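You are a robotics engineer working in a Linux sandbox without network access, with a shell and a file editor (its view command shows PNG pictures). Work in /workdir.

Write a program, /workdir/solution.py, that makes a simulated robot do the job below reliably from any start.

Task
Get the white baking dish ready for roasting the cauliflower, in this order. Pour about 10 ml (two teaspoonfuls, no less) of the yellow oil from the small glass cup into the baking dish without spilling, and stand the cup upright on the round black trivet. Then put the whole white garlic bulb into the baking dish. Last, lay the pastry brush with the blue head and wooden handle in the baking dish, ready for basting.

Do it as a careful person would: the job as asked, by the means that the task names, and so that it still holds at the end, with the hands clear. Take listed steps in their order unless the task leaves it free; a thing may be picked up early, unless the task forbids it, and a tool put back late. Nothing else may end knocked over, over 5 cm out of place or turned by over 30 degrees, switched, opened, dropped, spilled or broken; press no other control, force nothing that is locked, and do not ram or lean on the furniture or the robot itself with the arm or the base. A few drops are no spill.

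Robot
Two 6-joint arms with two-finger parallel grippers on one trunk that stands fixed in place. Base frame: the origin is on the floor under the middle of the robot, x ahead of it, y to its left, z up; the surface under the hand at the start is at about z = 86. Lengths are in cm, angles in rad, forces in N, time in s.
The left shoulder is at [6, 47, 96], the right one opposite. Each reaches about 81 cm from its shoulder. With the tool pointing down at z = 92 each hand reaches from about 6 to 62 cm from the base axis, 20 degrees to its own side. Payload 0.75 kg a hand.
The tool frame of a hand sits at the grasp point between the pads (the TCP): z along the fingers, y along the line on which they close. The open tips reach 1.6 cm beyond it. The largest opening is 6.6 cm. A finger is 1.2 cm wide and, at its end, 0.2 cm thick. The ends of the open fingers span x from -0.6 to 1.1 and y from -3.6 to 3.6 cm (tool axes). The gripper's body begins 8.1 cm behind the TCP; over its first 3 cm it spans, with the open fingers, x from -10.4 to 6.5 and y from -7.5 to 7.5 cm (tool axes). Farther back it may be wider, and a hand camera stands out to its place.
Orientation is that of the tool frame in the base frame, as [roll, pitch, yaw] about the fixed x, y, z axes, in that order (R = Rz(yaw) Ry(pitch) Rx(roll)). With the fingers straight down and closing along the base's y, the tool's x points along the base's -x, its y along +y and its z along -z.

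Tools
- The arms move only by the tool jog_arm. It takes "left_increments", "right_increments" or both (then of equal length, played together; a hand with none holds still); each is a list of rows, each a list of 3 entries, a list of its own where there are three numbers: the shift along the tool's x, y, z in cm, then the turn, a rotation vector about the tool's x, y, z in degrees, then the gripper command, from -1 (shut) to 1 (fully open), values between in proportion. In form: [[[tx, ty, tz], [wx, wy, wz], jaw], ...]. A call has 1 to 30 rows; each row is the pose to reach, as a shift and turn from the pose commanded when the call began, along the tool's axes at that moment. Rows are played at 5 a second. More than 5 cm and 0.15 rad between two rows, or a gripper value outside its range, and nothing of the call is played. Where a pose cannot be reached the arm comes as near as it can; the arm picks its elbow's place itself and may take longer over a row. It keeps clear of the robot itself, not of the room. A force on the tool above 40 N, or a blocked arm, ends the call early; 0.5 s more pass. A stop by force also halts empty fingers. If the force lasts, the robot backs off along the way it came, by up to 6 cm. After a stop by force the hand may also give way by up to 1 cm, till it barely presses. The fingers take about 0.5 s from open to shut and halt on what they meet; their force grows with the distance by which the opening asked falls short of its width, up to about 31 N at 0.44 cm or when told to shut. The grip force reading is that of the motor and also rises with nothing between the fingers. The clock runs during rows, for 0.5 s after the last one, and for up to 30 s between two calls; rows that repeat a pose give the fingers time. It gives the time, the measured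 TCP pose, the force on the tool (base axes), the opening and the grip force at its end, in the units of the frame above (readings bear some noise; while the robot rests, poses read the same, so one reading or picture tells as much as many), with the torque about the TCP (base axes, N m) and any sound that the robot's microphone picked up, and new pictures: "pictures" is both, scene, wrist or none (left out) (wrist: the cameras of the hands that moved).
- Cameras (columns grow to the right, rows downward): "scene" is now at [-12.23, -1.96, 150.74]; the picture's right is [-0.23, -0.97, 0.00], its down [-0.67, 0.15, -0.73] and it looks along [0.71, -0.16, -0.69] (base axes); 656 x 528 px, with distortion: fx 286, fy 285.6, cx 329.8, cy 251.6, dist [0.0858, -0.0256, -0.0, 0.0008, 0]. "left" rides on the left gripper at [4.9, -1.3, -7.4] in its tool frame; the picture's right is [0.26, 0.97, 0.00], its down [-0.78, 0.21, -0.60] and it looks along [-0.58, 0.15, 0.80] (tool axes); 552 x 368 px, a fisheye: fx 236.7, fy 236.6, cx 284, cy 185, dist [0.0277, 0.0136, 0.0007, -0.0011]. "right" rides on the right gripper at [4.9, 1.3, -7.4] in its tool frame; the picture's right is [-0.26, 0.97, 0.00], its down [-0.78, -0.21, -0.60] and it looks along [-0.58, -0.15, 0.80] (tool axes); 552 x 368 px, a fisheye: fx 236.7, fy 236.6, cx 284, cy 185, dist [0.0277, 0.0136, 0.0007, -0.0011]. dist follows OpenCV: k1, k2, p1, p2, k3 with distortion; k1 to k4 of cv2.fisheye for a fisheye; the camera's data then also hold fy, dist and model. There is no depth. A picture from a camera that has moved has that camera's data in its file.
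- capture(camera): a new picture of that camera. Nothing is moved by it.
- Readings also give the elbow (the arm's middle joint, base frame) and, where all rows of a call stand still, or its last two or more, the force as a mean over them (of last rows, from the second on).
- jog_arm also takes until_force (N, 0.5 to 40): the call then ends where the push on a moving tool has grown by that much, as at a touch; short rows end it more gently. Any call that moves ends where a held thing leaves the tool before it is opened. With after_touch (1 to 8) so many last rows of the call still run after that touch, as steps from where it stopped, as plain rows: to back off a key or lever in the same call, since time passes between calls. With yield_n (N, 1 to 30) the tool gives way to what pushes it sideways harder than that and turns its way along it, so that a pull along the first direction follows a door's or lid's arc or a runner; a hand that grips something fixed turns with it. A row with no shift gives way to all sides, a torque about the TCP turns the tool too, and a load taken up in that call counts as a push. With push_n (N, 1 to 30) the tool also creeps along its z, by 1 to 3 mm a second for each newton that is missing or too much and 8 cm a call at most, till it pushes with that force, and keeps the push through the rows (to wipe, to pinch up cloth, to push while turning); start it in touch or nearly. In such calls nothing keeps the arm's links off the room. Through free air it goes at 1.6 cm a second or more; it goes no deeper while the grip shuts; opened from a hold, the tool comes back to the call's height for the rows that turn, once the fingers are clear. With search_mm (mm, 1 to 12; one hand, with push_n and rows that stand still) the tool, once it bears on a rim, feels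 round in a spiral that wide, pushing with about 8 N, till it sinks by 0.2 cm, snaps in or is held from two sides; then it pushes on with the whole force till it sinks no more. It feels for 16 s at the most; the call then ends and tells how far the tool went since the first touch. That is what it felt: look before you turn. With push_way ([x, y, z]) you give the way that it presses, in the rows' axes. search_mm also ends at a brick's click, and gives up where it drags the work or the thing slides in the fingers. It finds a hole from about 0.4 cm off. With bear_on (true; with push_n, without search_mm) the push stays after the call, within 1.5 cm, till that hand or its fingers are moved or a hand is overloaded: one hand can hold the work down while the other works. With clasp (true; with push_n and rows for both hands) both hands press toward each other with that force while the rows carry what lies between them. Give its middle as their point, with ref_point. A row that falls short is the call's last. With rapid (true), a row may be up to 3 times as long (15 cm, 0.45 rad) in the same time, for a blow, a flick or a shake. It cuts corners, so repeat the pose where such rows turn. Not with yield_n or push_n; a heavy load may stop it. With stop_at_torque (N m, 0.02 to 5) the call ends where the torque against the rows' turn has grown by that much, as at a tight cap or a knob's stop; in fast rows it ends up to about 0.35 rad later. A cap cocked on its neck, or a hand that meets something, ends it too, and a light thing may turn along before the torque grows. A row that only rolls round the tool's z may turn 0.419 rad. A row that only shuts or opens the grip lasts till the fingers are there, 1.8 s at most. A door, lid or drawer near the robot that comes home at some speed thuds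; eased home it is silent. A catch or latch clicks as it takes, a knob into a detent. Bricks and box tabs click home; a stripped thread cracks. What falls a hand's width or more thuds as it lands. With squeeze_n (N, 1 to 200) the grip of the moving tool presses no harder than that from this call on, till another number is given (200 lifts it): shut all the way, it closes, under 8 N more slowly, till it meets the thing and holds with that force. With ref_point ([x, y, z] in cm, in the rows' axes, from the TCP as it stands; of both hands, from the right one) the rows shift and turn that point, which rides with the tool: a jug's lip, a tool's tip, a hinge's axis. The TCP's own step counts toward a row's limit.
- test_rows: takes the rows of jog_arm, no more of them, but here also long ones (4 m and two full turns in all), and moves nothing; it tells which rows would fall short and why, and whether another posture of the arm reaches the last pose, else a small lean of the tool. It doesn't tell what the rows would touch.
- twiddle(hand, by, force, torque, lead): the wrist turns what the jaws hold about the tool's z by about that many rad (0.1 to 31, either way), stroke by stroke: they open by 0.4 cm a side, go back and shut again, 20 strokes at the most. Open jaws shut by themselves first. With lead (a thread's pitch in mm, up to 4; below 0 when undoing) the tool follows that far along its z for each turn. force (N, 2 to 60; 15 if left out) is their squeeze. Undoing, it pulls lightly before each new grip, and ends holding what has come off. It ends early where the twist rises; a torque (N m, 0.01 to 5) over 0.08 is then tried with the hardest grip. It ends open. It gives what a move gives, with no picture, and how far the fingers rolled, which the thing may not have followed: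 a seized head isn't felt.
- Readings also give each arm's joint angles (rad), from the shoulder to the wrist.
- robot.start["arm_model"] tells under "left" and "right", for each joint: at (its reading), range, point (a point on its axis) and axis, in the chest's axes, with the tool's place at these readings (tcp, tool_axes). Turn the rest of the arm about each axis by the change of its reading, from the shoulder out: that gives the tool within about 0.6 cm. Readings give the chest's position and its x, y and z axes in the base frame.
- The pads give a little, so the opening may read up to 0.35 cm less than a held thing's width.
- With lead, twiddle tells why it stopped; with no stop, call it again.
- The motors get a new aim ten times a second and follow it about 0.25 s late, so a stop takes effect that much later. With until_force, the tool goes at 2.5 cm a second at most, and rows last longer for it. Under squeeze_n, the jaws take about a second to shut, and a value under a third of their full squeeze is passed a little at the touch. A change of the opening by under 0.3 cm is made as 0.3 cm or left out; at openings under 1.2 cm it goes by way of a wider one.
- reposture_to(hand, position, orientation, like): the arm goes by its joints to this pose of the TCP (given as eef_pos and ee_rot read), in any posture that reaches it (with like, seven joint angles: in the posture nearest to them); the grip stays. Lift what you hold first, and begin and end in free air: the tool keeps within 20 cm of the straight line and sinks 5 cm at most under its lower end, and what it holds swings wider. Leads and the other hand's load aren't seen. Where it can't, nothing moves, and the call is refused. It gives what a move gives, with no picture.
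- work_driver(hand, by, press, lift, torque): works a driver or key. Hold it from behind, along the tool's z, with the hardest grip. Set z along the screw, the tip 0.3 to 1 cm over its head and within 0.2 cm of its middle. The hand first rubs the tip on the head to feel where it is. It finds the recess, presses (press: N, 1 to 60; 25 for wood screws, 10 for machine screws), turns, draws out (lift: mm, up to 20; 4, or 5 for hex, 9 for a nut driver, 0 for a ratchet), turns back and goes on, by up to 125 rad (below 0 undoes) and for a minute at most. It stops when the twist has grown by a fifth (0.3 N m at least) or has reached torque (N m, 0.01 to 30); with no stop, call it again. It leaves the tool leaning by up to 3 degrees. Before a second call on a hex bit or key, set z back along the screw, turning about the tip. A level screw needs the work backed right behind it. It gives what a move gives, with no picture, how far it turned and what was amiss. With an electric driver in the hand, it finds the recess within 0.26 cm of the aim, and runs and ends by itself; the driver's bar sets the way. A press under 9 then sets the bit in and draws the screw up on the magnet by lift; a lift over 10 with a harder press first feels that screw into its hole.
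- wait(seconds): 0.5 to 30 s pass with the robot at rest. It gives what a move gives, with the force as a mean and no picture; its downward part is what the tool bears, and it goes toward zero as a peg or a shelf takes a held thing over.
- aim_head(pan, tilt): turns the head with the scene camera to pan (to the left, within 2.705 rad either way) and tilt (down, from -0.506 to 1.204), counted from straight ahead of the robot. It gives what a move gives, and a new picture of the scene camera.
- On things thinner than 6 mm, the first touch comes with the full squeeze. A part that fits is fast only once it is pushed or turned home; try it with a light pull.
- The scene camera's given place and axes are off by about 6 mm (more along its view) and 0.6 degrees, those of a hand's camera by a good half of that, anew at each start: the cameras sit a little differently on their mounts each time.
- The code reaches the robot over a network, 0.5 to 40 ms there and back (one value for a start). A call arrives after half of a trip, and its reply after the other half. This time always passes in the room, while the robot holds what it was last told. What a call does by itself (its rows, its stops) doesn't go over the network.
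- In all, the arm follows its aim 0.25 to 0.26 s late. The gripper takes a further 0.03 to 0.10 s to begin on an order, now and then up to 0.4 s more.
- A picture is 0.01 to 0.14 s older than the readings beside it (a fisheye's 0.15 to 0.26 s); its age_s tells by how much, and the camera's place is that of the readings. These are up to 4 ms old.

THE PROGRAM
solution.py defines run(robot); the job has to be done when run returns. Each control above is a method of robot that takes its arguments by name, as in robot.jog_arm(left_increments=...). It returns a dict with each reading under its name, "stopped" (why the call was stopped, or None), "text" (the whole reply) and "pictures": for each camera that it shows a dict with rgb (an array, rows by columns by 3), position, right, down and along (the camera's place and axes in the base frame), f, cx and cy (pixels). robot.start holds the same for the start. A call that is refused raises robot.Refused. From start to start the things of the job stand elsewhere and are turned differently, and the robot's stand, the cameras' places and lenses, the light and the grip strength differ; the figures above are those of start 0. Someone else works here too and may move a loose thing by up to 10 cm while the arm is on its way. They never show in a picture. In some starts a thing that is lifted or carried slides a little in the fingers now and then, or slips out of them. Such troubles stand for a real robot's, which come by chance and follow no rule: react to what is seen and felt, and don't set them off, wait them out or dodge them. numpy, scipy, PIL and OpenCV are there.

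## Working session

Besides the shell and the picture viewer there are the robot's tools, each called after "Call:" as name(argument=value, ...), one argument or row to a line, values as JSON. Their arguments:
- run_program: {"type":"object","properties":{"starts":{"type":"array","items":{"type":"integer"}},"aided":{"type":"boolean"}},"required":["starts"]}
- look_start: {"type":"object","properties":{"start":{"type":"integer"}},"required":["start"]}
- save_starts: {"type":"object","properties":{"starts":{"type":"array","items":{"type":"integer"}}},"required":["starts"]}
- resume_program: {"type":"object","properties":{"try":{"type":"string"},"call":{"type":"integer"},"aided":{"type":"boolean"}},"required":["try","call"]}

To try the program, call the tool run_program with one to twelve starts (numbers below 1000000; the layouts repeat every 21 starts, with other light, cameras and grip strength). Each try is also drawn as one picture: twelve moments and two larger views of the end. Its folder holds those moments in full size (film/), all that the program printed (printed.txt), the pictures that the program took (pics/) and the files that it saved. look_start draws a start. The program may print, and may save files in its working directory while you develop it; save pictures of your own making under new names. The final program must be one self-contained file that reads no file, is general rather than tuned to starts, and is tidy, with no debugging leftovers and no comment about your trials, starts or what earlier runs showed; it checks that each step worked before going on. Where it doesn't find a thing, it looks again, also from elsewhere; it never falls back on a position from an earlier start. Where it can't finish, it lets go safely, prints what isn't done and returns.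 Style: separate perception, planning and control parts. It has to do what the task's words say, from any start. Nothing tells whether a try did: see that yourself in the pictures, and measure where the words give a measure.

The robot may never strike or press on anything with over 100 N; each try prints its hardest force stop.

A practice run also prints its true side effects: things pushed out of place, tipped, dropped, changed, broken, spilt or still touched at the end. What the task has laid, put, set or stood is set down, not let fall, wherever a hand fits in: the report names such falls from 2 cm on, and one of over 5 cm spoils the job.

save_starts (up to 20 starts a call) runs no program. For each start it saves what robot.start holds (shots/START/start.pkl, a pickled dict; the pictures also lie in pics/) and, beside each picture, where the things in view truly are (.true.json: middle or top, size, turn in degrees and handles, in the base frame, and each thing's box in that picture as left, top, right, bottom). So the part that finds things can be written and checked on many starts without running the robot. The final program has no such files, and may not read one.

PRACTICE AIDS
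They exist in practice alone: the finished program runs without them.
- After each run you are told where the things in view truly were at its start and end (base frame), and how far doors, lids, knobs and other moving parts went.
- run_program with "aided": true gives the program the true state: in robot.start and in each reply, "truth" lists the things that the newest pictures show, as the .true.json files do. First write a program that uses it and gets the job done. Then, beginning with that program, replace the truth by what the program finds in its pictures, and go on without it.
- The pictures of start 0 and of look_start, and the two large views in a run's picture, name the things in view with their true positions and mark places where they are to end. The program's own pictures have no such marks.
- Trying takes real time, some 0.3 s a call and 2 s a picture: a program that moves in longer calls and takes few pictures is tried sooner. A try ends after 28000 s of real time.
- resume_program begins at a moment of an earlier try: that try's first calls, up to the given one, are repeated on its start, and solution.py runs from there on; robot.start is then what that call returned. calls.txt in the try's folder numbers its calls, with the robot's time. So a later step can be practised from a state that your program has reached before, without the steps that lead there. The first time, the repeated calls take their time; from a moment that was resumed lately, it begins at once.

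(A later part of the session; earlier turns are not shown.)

```bash
cd /workdir/dev; for r in 2009 2030; do sed -n '/find_cup w/,/find_held/p' ../runs/042_start$r/log.txt | grep -v -e STOPPED -e find_dish -e find_trivet | sed -E 's/stopped in row ([0-9]+).*/STOP \1/; s/\| true None//' | cut -c1-130 | head -34; echo; done
```

```text
    find_cup w [ 80.02 -28.1   90.09] yaw 0 tilt 0.0 q0.52 0.1s  
#40 t72.9 r [ 75.7 -26.9  94.4] err [-0.2  0.5 -0.2] [ 0.  1. -0.] q [ 0.8  0.2  0.6 -0.5] w 3.81 
    find_cup w [ 79.96 -28.13  90.11] yaw 0 tilt 0.0 q0.71 0.1s  
#42 t74.9 r [ 76.9 -26.5  91.8] err [-0.   0.2  0.1] [-0. -0.  0.] q [ 0.7  0.2  0.5 -0.5] w 3.81 
    find_cup w [ 79.96 -28.1   90.16] yaw 0 tilt 0.0 q0.63 0.1s  
#44 t77.2 r [ 77.9 -26.   89.7] err [-0.1 -0.1 -0.1] [-0.  1.  0.] q [ 0.6  0.2  0.6 -0.5] w 3.81 
    take 0.56 32.9
#46 t85.2 r [ 72.1 -27.8  99.1] err [ 5.7  1.6 -8.1] [ 0. -1. -0.] q [ 0.6  0.2  0.6 -0.5] w 0.56 STOP 3
#47 t86.4 r [ 72.1 -27.8  99.1] err [ 5.7  1.6 -7.2] [ 0. -2. -0.] q [ 0.6  0.2  0.5 -0.5] w 0.56 STOP 4
#48 t87.5 r [ 72.1 -27.8  99.1] err [ 5.4  1.5 -6.3] [ 1. -3. -0.] q [ 0.7  0.2  0.5 -0.5] w 0.56 STOP 3
#49 t88.6 r [ 72.1 -27.8  99.1] err [ 5.2  1.4 -4.5] [ 1. -4. -0.] q [ 0.7  0.2  0.5 -0.5] w 0.56 STOP 3
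PRINT Setback: the right arm was stopped: STOP 3
#50 t90.7 r [ 77.2 -26.4  97.1] err [-0.1  0.  -0.2] [ 0. -0. -0.] q [ 0.5  0.2  0.7 -0.4] w 0.56 
#51 t91.7 r [ 72.1 -27.8  97.1] err [4.5 1.2 0.6] [ 0. -1. -1.] q [ 0.6  0.2  0.7 -0.4] w 0.56 STOP 3
#52 t92.8 r [ 72.1 -27.8  97.1] err [4.  0.9 1.6] [ 0. -3. -1.] q [ 0.7  0.2  0.6 -0.5] w 0.53 STOP 3
#53 t94.8 r [ 72.1 -27.8  97.1] err [0.3 0.1 0.6] [ 1. -1. -0.] q [ 1.1  0.3  0.5 -0.5] w 0.53 
#54 t98.7 r [ 77.8 -26.1  89.6] err [0.1 0.2 0.1] [-0.  0.  0.] q [ 0.5  0.2  0.6 -0.5] w 0.53 
#56 t102.2 r [ 72.2 -27.5  99. ] err [ 5.6  1.6 -7.9] [-0. -1.  0.] q [ 0.6  0.2  0.6 -0.5] w 3.74 STOP 3
#57 t105.3 r [ 72.2 -27.5  99. ] err [0.1 0.1 0.7] [ 0. -1. -0.] q [ 1.   0.2  0.5 -0.5] w 3.74 
#58 t109.7 r [ 32.3 -56.6 112. ] err [-0.1 -0.1 -0.6] [ 1. -0.  0.] q [ 1.7  0.   1.7 -0. ] w 3.74 
#62 t114.3 r [ 68.9 -31.1  99. ] err [-0.3 -0.4 -0.2] [-0.  0. -1.] q [ 0.9 -0.   0.9  0. ] w 3.74 
    find_cup w [ 80.05 -28.88  90.09] yaw 0 tilt 0.0 q0.50 0.0s  
#64 t117.1 r [ 75.8 -27.7  94.4] err [-0.1  0.5 -0.1] [-0.  0.  0.] q [ 0.8  0.2  0.5 -0.5] w 3.74 
    find_cup w [ 79.96 -28.88  90.18] yaw 0 tilt 0.0 q0.71 0.1s  
#66 t119.1 r [ 76.9 -27.2  91.9] err [0.1 0.1 0. ] [-0. -0. -0.] q [ 0.7  0.2  0.5 -0.5] w 3.74 
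    find_cup w [ 79.98 -28.86  90.16] yaw 0 tilt 0.0 q0.63 0.1s  
#68 t121.3 r [ 77.9 -26.7  89.7] err [-0.2  0.1 -0.1] [-0.  1.  0.] q [ 0.6  0.2  0.6 -0.5] w 3.74 
    take 0.56 32.9
#70 t127.2 r [ 72.  -28.1  99.1] err [0.2 0.1 0.5] [ 0. -1.  0.] q [ 1.   0.2  0.5 -0.5] w 0.53 
    find_held_cup w [ 73.39 -31.13 100.11] yaw 30 tilt 8.3 q0.00 0.4s  
    find_cup w [ 56.97 -42.28  91.99] yaw 0 tilt 0.0 q0.50 0.0s  
#152 t244.0 r [ 32.3 -56.6 112. ] err [-0.1 -0.1 -0.2] [ 0. -0. -0.] q [1.6 0.  1.7 0. ] w 6.54 
#155 t247.1 r [ 34.2 -36.8 101. ] err [ 0.  -0.2 -0.2] [-1. -1. -0.] q [ 1.9 -0.   1.4  0. ] w 6.54 
    find_garlic w [ 34.65 -36.7   86.  ] yaw 0 tilt 0.0 q0.75 0.0s  

    find_cup w [ 80.07 -27.83  90.16] yaw 0 tilt 0.0 q0.52 0.0s  
#40 t74.3 r [ 75.8 -26.7  94.5] err [-0.   0.1  0.2] [ 0. -0.  0.] q [ 0.8  0.2  0.5 -0.5] w 3.81 
    find_cup w [ 80.08 -27.83  90.17] yaw 0 tilt 0.0 q0.69 0.0s  
#42 t76.2 r [ 77.  -26.2  91.9] err [ 0.1 -0.  -0. ] [-0.  1.  0.] q [ 0.7  0.2  0.6 -0.5] w 3.81 
    find_cup w [ 79.98 -27.83  90.17] yaw 0 tilt 0.0 q0.66 0.1s  
#44 t78.4 r [ 77.9 -25.8  89.7] err [ 0.1 -0.2  0. ] [-0.  1.  0.] q [ 0.5  0.2  0.6 -0.5] w 3.81 
    take 0.54 28.7
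#46 t82.0 r [ 72.3 -27.5  99.3] err [ 5.7  1.6 -8.3] [ 0. -1. -0.] q [ 0.6  0.2  0.6 -0.5] w 0.54 STOP 4
#47 t83.2 r [ 72.3 -27.5  99.3] err [ 5.7  1.6 -7.1] [ 0. -2. -0.] q [ 0.6  0.2  0.6 -0.5] w 0.54 STOP 4
#48 t84.4 r [ 72.3 -27.5  99.3] err [ 5.7  1.6 -5.8] [ 1. -3. -0.] q [ 0.6  0.2  0.6 -0.5] w 0.41 STOP 4
#49 t85.4 r [ 72.3 -27.5  99.3] err [ 5.3  1.4 -5.6] [ 1. -3. -0.] q [ 0.7  0.2  0.5 -0.5] w 0.41 STOP 3
PRINT Setback: the right arm was stopped: STOP 3
#50 t87.6 r [ 77.6 -26.1  97.3] err [ 0.2  0.2 -0.2] [ 0. -0.  0.] q [ 0.3  0.2  0.8 -0.4] w 0.41 
#51 t88.6 r [ 72.3 -27.5  97.3] err [ 5.2  1.3 -1.3] [ 0.  0. -0.] q [ 0.5  0.2  0.7 -0.4] w 0.41 STOP 3
#52 t89.7 r [ 72.3 -27.5  97.3] err [4.7 1.1 0.1] [ 0. -1. -0.] q [ 0.6  0.2  0.7 -0.4] w 0.41 STOP 3
#53 t90.7 r [ 72.3 -27.5  97.3] err [4.3 1.  0.4] [ 1. -2. -1.] q [ 0.7  0.2  0.6 -0.5] w 0.41 STOP 3
#54 t92.6 r [ 72.3 -27.5  97.3] err [ 0.4 -0.1  0.8] [ 0. -2. -0.] q [ 1.1  0.3  0.5 -0.5] w 0.41 
#55 t96.5 r [ 78.  -25.8  89.8] err [ 0.2 -0.2  1.3] [ 0. -1. -0.] q [ 0.6  0.2  0.6 -0.5] w 0.41 
#57 t100.0 r [ 72.5 -27.5  99. ] err [ 5.5  1.7 -6.3] [ 0. -1.  0.] q [ 0.6  0.2  0.6 -0.5] w 3.81 STOP 3
#58 t101.1 r [ 72.5 -27.5  99. ] err [ 5.1  1.6 -4.8] [ 0. -2.  0.] q [ 0.7  0.2  0.5 -0.5] w 3.81 STOP 3
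#59 t102.2 r [ 72.5 -27.5  99. ] err [ 4.7  1.3 -3.1] [ 0. -2.  0.] q [ 0.7  0.2  0.5 -0.5] w 3.81 STOP 4
#60 t104.6 r [ 72.5 -27.5  99. ] err [0.1 0.1 0.3] [ 0. -1. -0.] q [ 1.1  0.2  0.5 -0.5] w 3.81 
#61 t108.9 r [ 32.3 -56.6 112. ] err [ 0.1  0.1 -0.6] [ 1. -1.  0.] q [ 1.7  0.   1.7 -0. ] w 3.81 
#65 t113.4 r [ 70.5 -30.7  99. ] err [-0.5  0.   0. ] [-1.  0. -0.] q [ 0.8 -0.   1.   0. ] w 3.81 
    find_cup w [ 81.38 -28.34  90.15] yaw 0 tilt 0.0 q0.50 0.1s  
#67 t116.3 r [ 77.2 -27.3  94.3] err [-0.2  0.4 -0.1] [-0.  0.  0.] q [ 0.8  0.3  0.5 -0.6] w 3.81 
    find_cup w [ 81.31 -28.36  90.2 ] yaw 0 tilt 0.0 q0.67 0.0s  
#69 t118.3 r [ 78.4 -26.8  91.8] err [-0.1  0.2 -0.2] [-0.  0.  0.] q [ 0.6  0.3  0.5 -0.6] w 3.81 
    find_cup w [ 81.25 -28.34  90.2 ] yaw 0 tilt 0.0 q0.56 0.0s  
#71 t120.5 r [ 79.4 -26.3  89.7] err [0.  0.  0.1] [-0.  0.  0.] q [ 0.5  0.3  0.6 -0.5] w 3.81 
    take 0.59 29.2
#73 t126.1 r [ 73.7 -27.7  99.5] err [0.2 0.2 0.2] [ 0. -1.  0.] q [ 1.   0.3  0.5 -0.6] w 0.58 
    find_held_cup w [ 75.66 -30.55 100.29] yaw 30 tilt 8.9 q0.00 0.4s  
    find_cup w [ 57.32 -42.5   92.02] yaw 0 tilt 0.0 q0.48 0.0s  
```

```bash
cd /workdir/dev; wc -l src/*.py; cat src/d_planning.py
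```

```text
  195 src/a_geometry.py
  267 src/b_camera.py
  295 src/c_finders.py
  297 src/d_planning.py
  199 src/e_control.py
  381 src/f_job.py
 1634 total

# ======================================================================================
# Planning
# ======================================================================================

LIFT = DISH_HEIGHT + 2.0  # what is carried passes over the dish
HAND_OUTLINE = np.array([[x, y * side, z] for side in (1, -1) for x, y, z in (
    (0.5, 3.6, 1.6), (0.5, 4.8, -2.5), (0.5, 6.2, -5.5), (2.0, 7.5, -8.1),
    (6.5, 3.5, -8.1), (6.5, 3.5, -11.0), (-10.4, 1.0, -8.1), (-10.4, 1.0, -11.0))])
HAND_BALLS = np.array([[0, 0, -2.5, 3.0], [-1, 0, -9, 8.0], [0, 0, -16, 6.0], [0, 0, -23, 6.0]])  # middle, radius
LEFT_EYE = np.array([4.9, -1.3, -7.4])
PUDDLE_SPOT, GARLIC_SPOT, BRUSH_SPOT = (-4.4, 2.8), (5.8, 3.4), (0.0, -4.4)  # in the dish's frame, or mirrored
PINCH_BEARING, PINCH_DEPTH = 25.0, 0.6
CUP_REACH, GARLIC_REACH = 81.0, 68.0  # from the shoulder
STRETCHED = 0.85  # the elbow's angle below which the arm gets clumsy
POURING_TILTS = (25, 50, 70)


@dataclass
class Obstacle:
    """An upright block: a rectangular core, widened all round by a radius."""
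    pose: Pose
    core: np.ndarray
    radius: float
    top: float

    def distance(self, points):
        flat = np.abs(self.pose.inverse().place(points)[:, :2])
        sideways = np.linalg.norm(np.maximum(flat - self.core, 0), axis=1) - self.radius
        return np.maximum(sideways, points[:, 2] - self.top).min()


def dish_obstacle(dish):
    return Obstacle(dish, DISH_HALF_SPAN - DISH_CORNER_RADIUS, DISH_CORNER_RADIUS, DISH_RIM_Z)


def round_obstacle(place, radius, top):
    return Obstacle(lying_at(place, 0), np.zeros(2), radius, top)


def crowding(tool, obstacles):
    """A cost for a hand that comes close to other things."""
    gap = min((obstacle.distance(tool.place(HAND_OUTLINE)) for obstacle in obstacles), default=math.inf)
    return max(0.0, 2.2 - gap) ** 2


def strain(kinematics, poses, joints=None):
    """A cost for going straight through the poses; infinite if the arm cannot."""
    joints, worst = kinematics.posture(poses[0]) if joints is None else joints, 0.0
    for first, second in zip(poses, poses[1:]):
        distance, angle = first.gap(second)
        count = math.ceil(max(distance / 6, angle / 0.25, 1))
        for k in range(count):
            last = joints
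            joints = None if last is None else kinematics.inverse(first.toward(second, (k + 1) / count), last)
            if joints is None or np.abs(joints - last).max() > 0.9:
                return math.inf
            elbow, wrist = joints[2], abs(joints[4])
            shortfalls = STRETCHED - elbow, elbow - 2.4, 0.4 - wrist, (abs(joints[5]) - 2.6) / 2
            worst = max(worst, 10 * np.maximum(shortfalls, 0).sum())
    return worst


def least_cost(options, cost):
    """Of (fixed cost, option) pairs: the least sum of fixed and further cost, and the option that has it."""
    least, best = math.inf, None
    for fixed, option in sorted(options, key=lambda pair: pair[0]):
        total = fixed + cost(option) if fixed < least else math.inf
        if total < least:
            least, best = total, option
    return least, best


def cheapest(options, cost, what):
    best = least_cost(options, cost)[1]
    if best is None:
        raise Setback(f"{what} is out of reach")
    return best


def downward(yaw, lean=0.0, roll=0.0):
    """Tool axes with the fingers down, leaning toward the yaw and rolled about that direction."""
    return turn("z", yaw) @ turn("x", roll) @ turn("y", -lean) @ FINGERS_DOWN


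def raised(tool, height):
    return tool.shifted(height * UP)


def way_up(kinematics, joints, height):
    """The tool's pose that much higher; an arm that is stretched out also draws back toward its shoulder."""
    tool = kinematics.forward(joints)
    outward = heading(bearing(tool.position - kinematics.shoulder))
    options = [(back / 3, tool.shifted(height * UP - back * outward)) for back in (0, 3, 6, 9)]
    return cheapest(options, lambda pose: strain(kinematics, [tool, pose], joints), "the way up")


def levelled(tool, held):
    """The tool turned such that what it holds is upright."""
    axis = (tool @ held).axes[:, 2]
    swing = np.cross(axis, UP)
    swing *= math.acos(min(axis[2], 1.0)) / (np.linalg.norm(swing) + 1e-9)
    return Pose(tool.position, rotation(swing) @ tool.axes)


def outlook(kinematics, reach, inward, z, lean=0.0, spin=0.0, roll=0.0):
    """A pose over the table, counted from the shoulder and mirrored for the left arm."""
    side = -np.sign(kinematics.shoulder[1])
    return Pose(at_height(kinematics.shoulder + reach * heading(side * inward), z),
                downward(side * inward, lean, side * roll) @ turn("z", side * spin))


def cup_outlook(kinematics, place):
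    yaw = bearing(place - kinematics.shoulder)
    return Pose(at_height(place - 11 * heading(yaw), TABLE_Z + 13), downward(yaw, 35))


def top_outlook(kinematics, place):
    yaw = bearing(place - kinematics.shoulder)
    back = max(0.0, apart(place, kinematics.shoulder) - 46)
    return Pose(at_height(place - back * heading(yaw), TABLE_Z + 15), downward(yaw, min(30.0, 3 * back)))


def spot_in(dish, corner, spot):
    """A spot on the dish's floor, mirrored by the corner's signs."""
    return at_height(dish.place([*np.multiply(corner, spot), 0]), DISH_FLOOR_Z)


def pinch_pose(cup, lean, short):
    """The tool astride the cup's wall on its y side; the fingers may stay short of where the wall runs along them."""
    slope = math.radians(lean)
    behind = PINCH_DEPTH * math.tan(slope) + 1.1 / math.cos(slope)
    ahead = 1.6 * math.sin(slope) + 0.6 * math.cos(slope)
    wall = (CUP_RIM_RADIUS + math.sqrt(CUP_RIM_RADIUS ** 2 - (short + (behind + ahead) / 2) ** 2)) / 2
    down_the_wall = -turn("x", -CUP_WALL_SLANT)[:, 2]
    return cup @ Pose([(behind - ahead) / 2 - short, wall, 0.1] + PINCH_DEPTH * down_the_wall,
                      downward(0, lean, -CUP_WALL_SLANT))


def plan_pinch(kinematics, rim):
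    """The tool's pose for pinching the cup's wall, and the cup's pose (y toward that wall) once it is pinched."""
    options = []
    for lean, (offset, short) in product(range(20, 60, 2), ((PINCH_BEARING, 0.0), (20, 0.6), (16, 1.2))):
        cup = lying_at(rim, bearing(rim - kinematics.shoulder) + offset, rim[2])
        tool = pinch_pose(cup, lean, short)
        drawn_in = cup.shifted(tool.position - pinch_pose(cup, lean, 0.0).position)
        options.append((((lean - 20) / 20) ** 2 + 0.6 * short ** 2, (tool, drawn_in)))

    def cost(option):
        tool = option[0]
        stooping = max(0.0, TABLE_Z + 3.6 - tool.place(HAND_OUTLINE[HAND_OUTLINE[:, 2] < -8])[:, 2].min())
        return strain(kinematics, [before_pinch(tool), tool]) + 0.8 * stooping

    return cheapest(options, cost, "the cup")


def before_pinch(tool):
    return raised(tool.shifted(-3 * tool.axes[:, 2]), 3)


@dataclass
class Pour:
    """A way to tip the cup with its lip low over one spot in the dish, so that nothing splashes."""
    dish: Pose
    corner: tuple
    yaw: float  # where the fingers point
    twist: float  # how far the lip lies ahead of the wall that is opposite the pinch

    @property
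    def spot(self):
        return spot_in(self.dish, self.corner, PUDDLE_SPOT)

    def tool(self, held, tilt, least_z=DISH_FLOOR_Z + 1.9):
        """The lowest pose at this tilt that keeps the cup and the hand above least_z and off the dish's walls."""
        tipped = turn("z", self.yaw + self.twist) @ turn("x", tilt)
        cup = Pose(self.spot + CUP_RADIUS * tipped[:, 1], tipped @ turn("z", -self.twist))
        tool = cup @ held.inverse()
        points = np.r_[cup.place(cup_surface()), tool.place(HAND_OUTLINE)]
        floors = np.interp(inside_dish(self.dish, points), [2.0, 3.7], [DISH_RIM_Z + 0.8, DISH_FLOOR_Z])
        return raised(tool, (np.maximum(floors, least_z) - points[:, 2]).max())

    def hover(self, held):
        """The pose with the cup upright over the dish, and out of the way of a look at the puddle."""
        return self.tool(held, 0, TABLE_Z + LIFT).shifted(-6 * heading(self.yaw))

    def lip_height(self, held, tilt):
        return (self.tool(held, tilt) @ held).position[2] - CUP_RADIUS * math.sin(math.radians(tilt)) - DISH_FLOOR_Z

    def hidden_share(self, held, eye):
        """How much of the full puddle's edge the cup, the hand and the dish's wall hide from an eye."""
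        tool, edge = self.tool(held, POURING_TILTS[1]), self.spot + circle(4.2, 24)
        rays = (eye - edge) / np.linalg.norm(eye - edge, axis=1, keepdims=True)
        middles = np.r_[tool.place(HAND_BALLS[:, :3]), (tool @ held).place([[0, 0, -1.5]])]
        misses = np.linalg.norm(np.cross(middles[:, None] - edge, rays), axis=-1)
        over_wall = edge + rays * (DISH_RIM_Z - DISH_FLOOR_Z) / rays[:, 2:]
        blocked = (misses < np.r_[HAND_BALLS[:, 3], CUP_RADIUS][:, None]).any(0)
        return (blocked | (inside_dish(self.dish, over_wall) < 1)).mean()


def watching_pose(spot, yaw, dip=42.0, distance=29.0):
    """The left tool's pose from which its camera sees the spot just beside the open fingers."""
    axes = downward(yaw, 72 - dip)
    eye = spot - distance * (math.cos(math.radians(dip)) * heading(yaw) - math.sin(math.radians(dip)) * UP)
    return Pose(eye - axes @ LEFT_EYE, axes)


def plan_pour(kinematics, joints, held, dish, corners):
    """A low pour that the left hand can watch, and that leaves room for the garlic and the brush within reach."""
    right, left, options = kinematics["right"], kinematics["left"], []
    for corner, offset, twist in product(corners, range(-30, 61, 15), (0, 20, 40, 60)):
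        pour = Pour(dish, corner, bearing(dish.position - right.shoulder) + offset, twist)
        eye = watching_pose(pour.spot, bearing(pour.spot - left.shoulder)).place(LEFT_EYE)
        stretch = sum(max(0.0, apart(spot_in(dish, corner, spot), arm.shoulder) - 52)
                      for spot, arm in ((BRUSH_SPOT, left), (GARLIC_SPOT, right)))
        height = np.mean([pour.lip_height(held, tilt) for tilt in (42, 52, 62)])
        awkwardness = abs(offset - 15) / 90 + twist / 120
        options.append((2 * height + 3 * pour.hidden_share(held, eye) + stretch / 8 + awkwardness, pour))

    def cost(pour):
        tools = [pour.hover(held)] + [pour.tool(held, tilt) for tilt in POURING_TILTS]
        return strain(right, [right.forward(joints)] + tools, joints)

    return cheapest(options, cost, "the dish")


def plan_watch(kinematics, pour, held):
    """The left tool's pose for watching the puddle, well away from the other hand."""
    pouring = [pour.hover(held)] + [pour.tool(held, tilt) for tilt in POURING_TILTS]
    facing, options = bearing(pour.spot - kinematics.shoulder), []
    for offset, dip, distance in product(range(-45, 46, 15), (38, 46, 54), (26, 30, 34, 38)):
        watch = watching_pose(pour.spot, facing + offset, dip, distance)
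        gap = min((np.linalg.norm(watch.place(HAND_BALLS[:, :3])[:, None] - tool.place(HAND_BALLS[:, :3]), axis=-1)
                   - HAND_BALLS[:, 3, None] - HAND_BALLS[:, 3]).min() for tool in pouring)
        options.append((4 * pour.hidden_share(held, watch.place(LEFT_EYE)) + max(0.0, 6 - gap) + distance / 25
                        + abs(offset) / 120, watch))
    return cheapest(options, lambda watch: strain(kinematics, [watch, watch]), "a view of the dish")


def setting_down(kinematics, joints, held, obstacles=()):
    """A function that gives the cost of carrying the held thing from these joint angles to a goal."""
    here = kinematics.forward(joints)

    def cost(goal):
        tool = goal @ held.inverse()
        return strain(kinematics, [here, raised(tool, LIFT), tool], joints) + crowding(tool, obstacles)

    return cost


def any_heading(kinematics, held, place, best_offset=0.0):
    """Poses at a place for a round thing; the cheapest has the hand pointing away from the shoulder."""
    facing = bearing(place - kinematics.shoulder) + best_offset - bearing(held.inverse().axes[:, 1]) + 90
    return [(abs(offset) / 90, Pose(place, turn("z", facing + offset))) for offset in range(-120, 121, 15)]


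def garlic_goals(kinematics, held, dish, corner):
    """Poses in the dish's four quarters; the one beside the oil leaves a dry lane for the brush."""
    quarters = {(1, 1): 0.0, (1, -1): 1.0, (-1, 1): 1.5, (-1, -1): 2.0}
    return [(fixed + extra, goal) for quarter, extra in quarters.items()
            for fixed, goal in any_heading(kinematics, held, spot_in(dish, np.multiply(corner, quarter), GARLIC_SPOT))]


def brush_goals(dish, side):
    """Poses along the dish, away from the garlic's side; rolling the brush a little lets the arm reach farther."""
    place = spot_in(dish, (1, side), BRUSH_SPOT)
    return [(abs(roll) / 24, Pose(place, dish.axes @ turn("z", flip) @ turn("x", roll)))
            for flip in (0, 180) for roll in (0, 8, -8, 16, -16, 24, -24)]


def garlic_grips(kinematics, garlic):
    facing = bearing(garlic.position - kinematics.shoulder)
    return [(abs(offset) / 90 + lean / 25, Pose(garlic.position + 2.4 * UP, downward(facing + offset, lean)))
            for offset in range(-90, 91, 15) for lean in (0, 10, 20, 30)]


def brush_grips(kinematics, brush):
    facing, grips = bearing(brush.position - kinematics.shoulder), []
    for flip, lean in product((0, 180), (0, 10, -10, 20, -20, 30, -30)):
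        yaw = bearing(brush.axes[:, 0]) + flip
        tips = 1.6 * math.cos(math.radians(lean)) + 0.9 * math.sin(math.radians(abs(lean)))
        along = 1.0 - 1.2 * math.sin(math.radians(lean)) * (1 if flip == 0 else -1)
        grips.append((abs(wrapped(yaw - facing)) / 180 + abs(lean) / 25,
                      Pose(brush.place([along, 0, tips + 0.05]), downward(yaw, lean))))
    return grips


def plan_grip(kinematics, thing, grips, goals_for, obstacles, what):
    """The tool's pose for taking a thing, such that it can also be set down at one of its goals."""
    def cost(tool):
        above, held = raised(tool, LIFT), tool.inverse() @ thing
        taking = strain(kinematics, [above, tool]) + crowding(tool, obstacles)
        if taking == math.inf:
            return taking
        return taking + least_cost(goals_for(held), setting_down(kinematics, kinematics.posture(above), held))[0]

    return cheapest(grips, cost, what)
```

```bash
cd /workdir/dev; cat src/e_control.py
```

```text
# ======================================================================================
# Control
# ======================================================================================

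OPEN, HALF_OPEN, SHUT = 1.0, 0.15, -1.0
WIDEST = 6.6
FIRM_GRIP = 12.0  # N; with less, the fingers are still on their way


def eased(rows):
    """The shares of a way that takes so many rows at full pace, with a gentle start and end."""
    count = math.ceil(rows) + (2 if rows > 1 else 1)
    speeds = np.minimum(np.minimum(np.arange(count) + 1, count - np.arange(count)), 3)
    return np.cumsum(speeds) / speeds.sum()


@dataclass
class Hold:
    held: Pose  # of the thing, in the tool frame
    origin: np.ndarray  # the joint angles at which the hand took it
    least_opening: float


class Link:
    """The robot with its latest readings and its calibration."""

    def __init__(self, robot):
        self.robot, self.readings = robot, dict(robot.start)
        self.kinematics = {hand: Kinematics(robot.start, hand) for hand in ("right", "left")}
        self.calibration = Calibration(self.kinematics)

    def call(self, control, **arguments):
        try:
            reply = getattr(self.robot, control)(**arguments)
        except self.robot.Refused as refusal:
            raise Setback(f"the robot refused {control}: {refusal}") from refusal
        self.readings.update(reply)
        return reply

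    def joint_readings(self, hand):
        return np.array(self.readings[hand + "_joint angles"], float)[JOINTS]

    def look(self, name):
        """A new picture, with the camera's true place."""
        camera = Camera(self.call("capture", camera=name)["pictures"][name])
        camera.pose = self.calibration.true_pose(name, camera, None if name == "scene" else self.joint_readings(name))
        return camera


class Arm:
    """Moves one tool to true poses, allowing for the joints' offsets, sag and friction."""

    def __init__(self, link, hand):
        self.link, self.hand, self.kinematics = link, hand, link.kinematics[hand]
        self.command = link.joint_readings(hand)
        self.sense = np.zeros(6)
        self.learned_lag = np.zeros((3, 6))
        self.jaw = OPEN
        self.hold = None

    @property
    def joints(self):
        return self.link.joint_readings(self.hand) + self.link.calibration.joint_offsets(self.hand)

    @property
    def pose(self):
        return self.kinematics.forward(self.joints)

    @property
    def opening(self):
        return self.link.readings[self.hand + "_gripper_width"]

    def _usual_lag(self, joints, sense):
        """Where each joint comes to rest, relative to its command, after turning in the given sense."""
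        tool, points, axes = self.kinematics.chain(joints)
        outward = np.cross(axes[1], UP)
        masses = np.array([points[1] + points[2], points[2] + points[4], points[4] + tool.position]) / 2
        load = np.array([0.8, 0.8, 0.9]) @ ((masses - points[1]) @ outward)
        sag = np.array([0, 0.019 * load - 0.2, -0.1, 0, 0.2, 0])
        friction = np.array([0.2, 0.45 + 0.01 * abs(load), 0.3, 0.3, 0.3, 0.3])
        return np.radians(sag - sense * friction)

    def _commands(self, path):
        here, commands = self.joints, []
        for joints in path:
            turning = np.abs(joints - here) > 0.003
            self.sense = np.where(turning, np.sign(joints - here), self.sense)
            here = np.where(turning, joints, here)
            lag = self._usual_lag(joints, self.sense) + self.learned_lag[self.sense.astype(int), range(6)]
            commands.append(joints - self.link.calibration.joint_offsets(self.hand) - lag)
        return commands

    def _learn(self):
        """Remember how far the joints have come to rest from their commands."""
        lag = self.link.joint_readings(self.hand) - self.command
        surprise = np.clip(lag - self._usual_lag(self.joints, self.sense), -0.03, 0.03)
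        cells = self.sense.astype(int), range(6)
        self.learned_lag[cells] += 0.6 * (surprise - self.learned_lag[cells])

    def _play(self, rows, jaws, **options):
        """Play joint commands as the rows of one call. Gives why the robot stopped early, or None."""
        origin = self.kinematics.forward(self.command).inverse()
        steps = [origin @ self.kinematics.forward(row) for row in rows]
        increments = [[step.position.tolist(), np.degrees(rotation_vector(step.axes)).tolist(), float(jaw)]
                      for step, jaw in zip(steps, jaws)]
        reply = self.link.call("jog_arm", **{self.hand + "_increments": increments}, pictures="none", **options)
        self.command = self.link.joint_readings(self.hand) if reply["stopped"] else rows[-1]
        return reply["stopped"]

    def follow(self, path, hold=2):
        """Go through true joint angles, and stay at the last for so many rows. Gives why it stopped early, or None."""
        rows = [self.command]
        for command in self._commands(path):
            last = rows[-1]
            distance, angle = self.kinematics.forward(last).gap(self.kinematics.forward(command))
            count = math.ceil(max(distance / 4.6, angle / 0.135, 1e-6))
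            rows += [last + (command - last) * (k + 1) / count for k in range(count)]
        rows = rows[1:] + rows[-1:] * hold
        for first in range(0, len(rows), 30):
            stopped = self._play(rows[first:first + 30], [self.jaw] * 30)
            if stopped:
                return stopped
        self._learn()
        return None

    def _insist(self, plan_path, **options):
        """Follow a path, and plan it anew after a stop: the joints' friction alone can pass for a force."""
        for _ in range(4):
            path = plan_path()
            stopped = self.follow(path, **options)
            if self.hold and self.opening < self.hold.least_opening:
                self.hold = None
                raise Setback(f"the {self.hand} hand lost what it held")
            if not stopped or self.pose.gap(self.kinematics.forward(path[-1]))[0] < 0.5:
                return
        raise Setback(f"the {self.hand} arm was stopped: {stopped}")

    def swing_to(self, pose):
        """Go to a pose in free air by the joints."""
        goal = self.kinematics.posture(pose)
        if goal is None:
            raise Setback(f"the {self.hand} arm cannot reach {np.round(pose.position)}")

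        def path():
            start, (distance, angle) = self.joints, self.pose.gap(pose)
            rows = max(distance / 3.5, angle / 0.12, np.abs(goal - start).max() / 0.12)
            return [start + (goal - start) * share for share in eased(rows)]

        self._insist(path)

    def move(self, pose, pace=2.5, turn_pace=6.0, **options):
        """Go straight to a pose; the paces are per row."""
        def path():
            start, joints = self.pose, [self.joints]
            distance, angle = start.gap(pose)
            for share in eased(max(distance / pace, math.degrees(angle) / turn_pace)):
                joints.append(self.kinematics.inverse(start.toward(pose, share), joints[-1]))
                if joints[-1] is None:
                    raise Setback(f"the {self.hand} arm cannot reach {np.round(pose.position)}")
            return joints[1:]

        self._insist(path, **options)

    def rise(self, height):
        self.move(way_up(self.kinematics, self.joints, height), pace=1.2)

    def settle(self, pose, tolerance, tries=2, **options):
        """Go straight to a pose, then work off what is left of the way; a stretched arm overshoots such small steps."""
        self.move(pose, **options)
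        for _ in range(tries):
            if self.pose.gap(pose)[0] > max(tolerance, 0.7 if self.joints[2] < STRETCHED else 0.0):
                self.move(pose)

    def set_jaw(self, jaw, **options):
        """Open or shut the fingers in small steps, so that they do not flick what lies between them."""
        self.jaw = jaw
        for _ in range(4):  # a stop by force halts the fingers too
            now = 2 * self.opening / WIDEST - 1
            steps = int(np.clip(abs(jaw - now) / 0.1, 1, 6))
            jaws = [*np.linspace(now, jaw, steps + 1)[1:].clip(SHUT, OPEN), jaw, jaw]
            if not self._play([self.command] * len(jaws), jaws, **options):
                return
        raise Setback(f"the {self.hand} hand's fingers were stopped")

    def take(self, tool, thing, openings, squeeze):
        """Go the last bit to the tool's pose and grip the thing there; the fingers have to stop within the openings."""
        self.settle(tool, 0.3, tries=1, pace=0.7)
        self.set_jaw(SHUT, squeeze_n=squeeze)
        if self.link.readings[self.hand + "_grip_force"] < FIRM_GRIP:
            self.set_jaw(SHUT)
        if not openings[0] < self.opening < openings[1] or self.pose.gap(tool)[0] > 1.2:
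            raise Setback(f"the {self.hand} hand missed its grip")
        self.hold = Hold(self.pose.inverse() @ thing, self.joints, openings[0])

    def release(self, jaw):
        self.hold = None
        self.set_jaw(jaw)
```

```bash
cd /workdir/dev; cat src/f_job.py
```

```text
# ======================================================================================
# The job
# ======================================================================================

OIL_AIM, OIL_ENOUGH = 11.3, 10.9  # ml; 10 and a margin for the error of the measure
OIL_RUNNING = 6.0  # ml; a puddle of this size leaves no doubt that the oil runs
OIL_UNSEEN = 3.5  # ml; so much may count as poured on the strength of the tilt alone
SLOWEST_FLOW, FASTEST_FLOW = 0.6, 2.0  # ml for each further degree of tilt
PUDDLE_WEIGHTS = {"left": 1.0, "scene": 0.87, "right": 0.83}  # the poorer a camera's view, the less it counts
FIRST_TILT, LAST_TILT = 25.0, 90.0
ATTEMPTS = 5
HEAD_PANS, HEAD_TILT = (-0.1, -0.55, 0.35), 0.8
PARKING = {"right": (28, -20, 112), "left": (28, -5, 112)}
OUTLOOKS = {
    "left": [(34, 25, 109), (40, 25, 101, 0, 50), (40, 30, 101, 0, -50), (46, 40, 104, -15),
             (46, 35, 102, 25, 0, 20), (38, 30, 102, 10, 0, -20)],
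    "right": [(35, 10, 110), (42, 15, 102, 0, 50), (42, 8, 102, 0, -50), (46, 25, 106, -15), (54, 28, 101, 5),
              (60, 22, 100, 28, 0, -20), (57, 15, 100, 25, 0, 20), (56, 12, 100, 10)]}


class Job:
    def __init__(self, robot):
        self.link = Link(robot)
        self.right, self.left = Arm(self.link, "right"), Arm(self.link, "left")
        self.pan = self.dish = self.trivet = None
        self.corners = list(product((1, -1), repeat=2))  # where in the dish the oil may go; only one once it is chosen
        self.oil = self.oil_seen = 0.0  # poured so far, and the largest puddle that has been measured
        self.tilt = FIRST_TILT  # how far the cup has been tipped for it
        self.garlic_lifted = self.brush_lifted = False
        self.garlic_side = None  # the sign of its y in the dish's frame

    # ---- looking

    def park(self, arm):
        pose = outlook(arm.kinematics, *PARKING[arm.hand])
        if arm.pose.gap(pose)[0] > 3:
            arm.swing_to(pose)

    def scene(self, pan=HEAD_PANS[0]):
        if pan != self.pan:
            self.link.call("aim_head", pan=pan, tilt=HEAD_TILT)
            self.pan = pan
        return self.link.look("scene")

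    def head_views(self):
        return (self.scene(pan) for pan in HEAD_PANS)

    def all_views(self, arm):
        """Pictures from ever other places: a free arm gets out of the head's way, and then looks too."""
        self.park(arm)
        yield from self.head_views()
        for numbers in OUTLOOKS[arm.hand]:
            arm.swing_to(outlook(arm.kinematics, *numbers))
            yield self.link.look(arm.hand)

    def views_past(self, arm):
        """Pictures of the head, for which a hand that holds something rises out of the way if need be."""
        yield self.scene()
        arm.rise(12)
        yield from self.head_views()

    def rising_views(self, arm):
        """Pictures of a hand's camera from where it is, and then from higher up."""
        yield self.link.look(arm.hand)
        arm.rise(6)
        yield self.link.look(arm.hand)

    def close_views(self, arm, poses):
        for pose in poses:
            if arm.kinematics.posture(pose) is not None:
                arm.swing_to(pose)
                yield self.link.look(arm.hand)

    @staticmethod
    def first_found(find, views):
        return next((found for found in map(find, views) if found is not None), None)

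    def seek(self, what, find, views):
        found = self.first_found(find, views)
        if found is None:
            raise Setback(f"{what} is nowhere to be seen")
        return found

    def seek_closely(self, what, guess, reach, closer, find):
        """Look with the right hand's camera at the places within reach that a picture from afar suggests."""
        arm = self.right

        def confirm(place):
            views = self.close_views(arm, [closer(arm.kinematics, place)])
            return self.first_found(lambda camera: find(camera, place), views)

        def follow_up(camera):
            places = [place for place in guess(camera, self.dish) if apart(place, arm.kinematics.shoulder) < reach]
            return self.first_found(confirm, places[:3])

        return self.seek(what, follow_up, self.all_views(arm))

    def calibrate(self):
        self.park(self.right)
        self.park(self.left)
        views = [("scene", self.scene(), None)]
        for arm in (self.left, self.right):
            for numbers in OUTLOOKS[arm.hand]:
                arm.swing_to(outlook(arm.kinematics, *numbers))
                views.append((arm.hand, self.link.look(arm.hand), self.link.joint_readings(arm.hand)))
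            self.park(arm)
        if min(self.link.calibration.fit(views).values()) < 40:
            raise Setback("the cameras' pictures do not agree")

    def locate_dish(self, views):
        """Find the dish anew, without swapping its ends. Tells whether it has been moved."""
        known, self.dish = self.dish, self.seek("the baking dish", find_dish, views)
        if known is None:
            return True
        swing = wrapped(bearing(self.dish.axes[:, 0]) - bearing(known.axes[:, 0]), 180)
        self.dish = Pose(self.dish.position, turn("z", swing) @ known.axes)
        return apart(self.dish.position, known.position) > 1.0 or abs(swing) > 5

    # ---- taking and carrying

    def close_in(self, arm, what, find, thing, tool, stages):
        """Bring the tool near its grip by stages, each a shift from it, and after each see where the thing is by then.

        Gives the small change of the thing's pose that the tool has to follow.
        """
        moved = Pose(np.zeros(3), np.eye(3))
        for index, shift in enumerate(stages):
            arm.settle((moved @ tool).shifted(shift), 0.3 if index else 1.0, pace=1.2 if index else 2.5)
            seen = self.first_found(lambda camera: find(camera, thing.position), self.rising_views(arm))
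            if seen is None or apart(seen.position, thing.position) > 2.5:
                raise Setback(f"{what} is no longer where it was")
            moved = seen @ thing.inverse()
        return moved

    def bring_over_dish(self, arm, arrive):
        """Carry the held thing there by arrive() and give its result; start over if the dish is moved meanwhile."""
        start, doubtful = arm.pose, True
        for _ in range(ATTEMPTS):
            result = arrive()
            if not doubtful or not dish_has_moved(self.scene(), self.dish):
                return result
            self.park(self.left if arm is self.right else self.right)
            arm.move(start, pace=2.0)
            doubtful = self.locate_dish(self.head_views())
        raise Setback("the dish does not stay in its place")

    def lay_in_dish(self, arm, goals_for, jaw):
        """Lift what the hand has taken, and set it down at the best of its goals."""
        held = arm.hold.held
        arm.move(raised(arm.pose, LIFT), pace=1.2)

        def arrive():
            goal = cheapest(goals_for(held), setting_down(arm.kinematics, arm.joints, held), "the dish")
            arm.settle(raised(goal, LIFT) @ held.inverse(), 0.5, pace=2.0)
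            return goal

        tool = self.bring_over_dish(arm, arrive) @ held.inverse()
        arm.move(raised(tool, 1.5), pace=1.2)
        arm.move(raised(tool, 0.1), pace=0.6)
        arm.release(jaw)
        arm.move(raised(arm.pose, LIFT + 1), pace=1.2)

    # ---- the oil

    def take_cup(self):
        arm = self.right
        arm.jaw = HALF_OPEN
        self.locate_dish(self.all_views(arm))
        self.trivet = self.seek("the trivet", find_trivet, self.all_views(arm))
        rim = self.seek_closely("the oil cup", guess_cup_places, CUP_REACH, cup_outlook, find_cup)
        tool, cup = plan_pinch(arm.kinematics, rim.position)
        back = before_pinch(tool).position - tool.position
        moved = self.close_in(arm, "the cup", find_cup, rim, tool, [back, 0.45 * back])
        arm.take(moved @ tool, moved @ cup, (0.08, 1.6), 200)
        arm.rise(LIFT + 2)

    def look_at_held_cup(self):
        """Measure how the cup hangs in the fingers, and give that pose."""
        arm = self.right
        rim = find_held_cup(self.link.look("right"), arm.pose @ arm.hold.held)
        if rim is not None:
            arm.hold.held = arm.pose.inverse() @ rim
        return arm.hold.held

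    def carry_cup(self, plan):
        """Go to the tool pose that plan(held) gives with its result; plan anew there, as the cup may have slid."""
        for _ in range(2):
            hover, result = plan(self.look_at_held_cup())
            self.right.settle(hover, 0.5, pace=2.0)
        return result

    def poured(self, pour):
        """The oil in the dish (ml). A hand or a reflection can hide some of it, so the largest measure counts."""
        cup = self.right.pose @ self.right.hold.held
        measures = {name: measure_puddle(self.link.look(name), pour.spot, cup) for name in PUDDLE_WEIGHTS}
        volumes = [volume * PUDDLE_WEIGHTS[name] for name, volume in measures.items() if volume is not None]
        if not volumes:
            raise Setback("the dish's floor is hidden")
        return max(volumes)

    def pour_oil(self):
        arm = self.right
        self.take_cup()

        def plan(held):
            way = plan_pour(self.link.kinematics, arm.joints, held, self.dish, self.corners)
            return way.hover(held), way

        def arrive():
            way = self.carry_cup(plan)
            self.left.swing_to(plan_watch(self.left.kinematics, way, arm.hold.held))
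            return way

        pour = self.bring_over_dish(arm, arrive)
        self.corners = [pour.corner]
        self.tip_cup(pour)
        if self.oil < OIL_ENOUGH:
            raise Setback(f"the cup gave only {self.oil:.0f} ml")
        print(f"Poured about {self.oil:.1f} ml.")
        self.park(self.left)

    def tip_cup(self, pour):
        """Lower the cup into the dish, tip it on step by step till there is enough oil, and raise it again."""
        arm, held = self.right, self.look_at_held_cup()
        arm.move(pour.tool(held, FIRST_TILT - 8, DISH_RIM_Z + 0.8), turn_pace=4.0)
        arm.move(pour.tool(held, FIRST_TILT), pace=1.0)
        while self.oil < OIL_ENOUGH and self.tilt < LAST_TILT:
            step = np.clip((OIL_AIM - self.oil) / FASTEST_FLOW, 0.9, 3.0)
            self.tilt += step
            arm.move(pour.tool(held, self.tilt), turn_pace=2.0, hold=12)
            self.oil_seen = max(self.oil_seen, self.poured(pour))
            at_least = self.oil + step * SLOWEST_FLOW if self.oil > OIL_RUNNING else 0.0
            self.oil = np.clip(at_least, self.oil_seen, self.oil_seen + OIL_UNSEEN)
        arm.move(pour.tool(held, FIRST_TILT), turn_pace=4.0)
        arm.move(pour.tool(held, FIRST_TILT - 8, DISH_RIM_Z + 0.8), pace=1.0)
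        arm.move(pour.hover(held), turn_pace=4.0)

    def cup_is_on_trivet(self):
        arm = self.right
        self.trivet = self.seek("the trivet", find_trivet, self.all_views(arm))
        poses = [raised(closer(arm.kinematics, self.trivet), 2) for closer in (cup_outlook, top_outlook)]
        rim = self.first_found(lambda camera: find_cup(camera, self.trivet, TRIVET_TOP_Z), self.close_views(arm, poses))
        return rim is not None and apart(rim.position, self.trivet) < TRIVET_RADIUS - 3

    def stand_cup(self):
        arm = self.right
        if not arm.hold:
            if self.cup_is_on_trivet():
                return
            self.take_cup()
        obstacles = [dish_obstacle(self.dish)]
        obstacles += [round_obstacle(place, GARLIC_RADIUS, TABLE_Z + GARLIC_HEIGHT)
                      for place in guess_garlic_places(self.scene(), self.dish)]

        def plan(held):
            goals = any_heading(arm.kinematics, held, self.trivet + CUP_RIM_HEIGHT * UP, PINCH_BEARING)
            best = cheapest(goals, setting_down(arm.kinematics, arm.joints, held, obstacles), "the trivet")
            return raised(best, LIFT) @ held.inverse(), best @ held.inverse()

        for _ in range(ATTEMPTS):
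            tool = self.carry_cup(plan)
            known, self.trivet = self.trivet, self.seek("the trivet", find_trivet, self.views_past(arm))
            if apart(known, self.trivet) < 2.0:
                break
        arm.move(raised(tool, 1.2), pace=1.2)
        arm.move(raised(tool, -0.15), pace=0.5)
        arm.release(HALF_OPEN)
        arm.move(before_pinch(arm.pose), pace=1.0)
        arm.rise(6)
        if not self.cup_is_on_trivet():
            raise Setback("the cup does not stand on the trivet")

    # ---- the garlic and the brush

    def garlic_is_in_dish(self):
        self.locate_dish(self.all_views(self.right))
        place = self.first_found(lambda camera: find_garlic_in_dish(camera, self.dish), self.head_views())
        if place is not None:
            self.garlic_side = math.copysign(1, self.dish.inverse().place(place)[1])
        return place is not None

    def put_garlic(self):
        arm = self.right
        arm.jaw = OPEN
        if self.garlic_lifted and self.garlic_is_in_dish():
            return
        self.locate_dish(self.all_views(arm))

        def find(camera, near):
            return find_garlic(camera, near, self.dish)

        def goals_for(held):
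            return garlic_goals(arm.kinematics, held, self.dish, self.corners[0])

        garlic = self.seek_closely("the garlic", guess_garlic_places, GARLIC_REACH, top_outlook, find)
        obstacles = [dish_obstacle(self.dish), round_obstacle(self.trivet, TRIVET_RADIUS, TRIVET_TOP_Z),
                     round_obstacle(self.trivet, CUP_RADIUS, TRIVET_TOP_Z + CUP_HEIGHT)]
        tool = plan_grip(arm.kinematics, garlic, garlic_grips(arm.kinematics, garlic), goals_for,
                         obstacles, "the garlic")
        moved = self.close_in(arm, "the garlic", find, garlic, tool, [6 * UP, 3.5 * UP])
        arm.take(moved @ tool, moved @ garlic, (4.0, 6.3), 20)
        self.garlic_lifted = True
        self.lay_in_dish(arm, goals_for, OPEN)
        if not self.garlic_is_in_dish():
            raise Setback("the garlic is not in the dish")

    def brush_is_in_dish(self):
        self.locate_dish(self.all_views(self.left))
        return self.first_found(lambda camera: find_brush_in_dish(camera, self.dish), self.head_views()) is not None

    def lay_brush(self):
        arm = self.left
        arm.jaw = HALF_OPEN
        if self.brush_lifted and self.brush_is_in_dish():
            return
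        self.locate_dish(self.all_views(arm))

        def find(camera, near):
            return find_brush(camera, near, expected=brush)

        def goals_for(_):
            return brush_goals(self.dish, self.garlic_side)

        brush = self.seek("the brush", find_brush, self.all_views(arm))
        tool = plan_grip(arm.kinematics, brush, brush_grips(arm.kinematics, brush), goals_for,
                         [dish_obstacle(self.dish)], "the brush")
        arm.swing_to(raised(tool, 12))
        moved = self.close_in(arm, "the brush", find, brush, tool, [6 * UP, 2.5 * UP])
        arm.take(moved @ tool, moved @ brush, (0.7, 3.0), 200)
        self.brush_lifted = True
        self.lay_in_dish(arm, goals_for, -0.1)
        if not self.brush_is_in_dish():
            raise Setback("the brush is not in the dish")

    # ---- setbacks

    def let_go(self, arm):
        """Put back what the hand holds, open it and lift it clear."""
        if arm.hold:
            origin = arm.kinematics.forward(arm.hold.origin)
            above, upright = way_up(arm.kinematics, arm.hold.origin, LIFT), levelled(arm.pose, arm.hold.held)
            arm.move(raised(upright, above.position[2] - upright.position[2]), pace=1.2, turn_pace=4.0)
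            arm.move(above, pace=2.0)
            arm.move(origin, pace=0.8)
        if arm.jaw == SHUT:
            arm.release(OPEN if arm.opening > 2.5 else HALF_OPEN)
        if arm.pose.position[2] < TABLE_Z + 12:
            arm.rise(TABLE_Z + 13 - arm.pose.position[2])

    def clear_hands(self):
        for arm in (self.left, self.right):
            self.let_go(arm)
            self.park(arm)

    def persist(self, step):
        """Try a step till it works, each time after a setback with the hands cleared. Tells whether it did."""
        for attempt in range(ATTEMPTS):
            try:
                if attempt:
                    self.clear_hands()
                step()
                return True
            except Setback as setback:
                print(f"Setback: {setback}.")
        return False


def run(robot):
    job = Job(robot)
    steps = {"calibrate the cameras": job.calibrate,
             "pour the oil into the dish": job.pour_oil,
             "stand the cup on the trivet": job.stand_cup,
             "put the garlic into the dish": job.put_garlic,
             "lay the brush in the dish": job.lay_brush}
    for index, step in enumerate(steps.values()):
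        if not job.persist(step):
            job.persist(job.clear_hands)
            print("Not done: " + "; ".join(list(steps)[index:]) + ".")
            return
    print("Done.")
```

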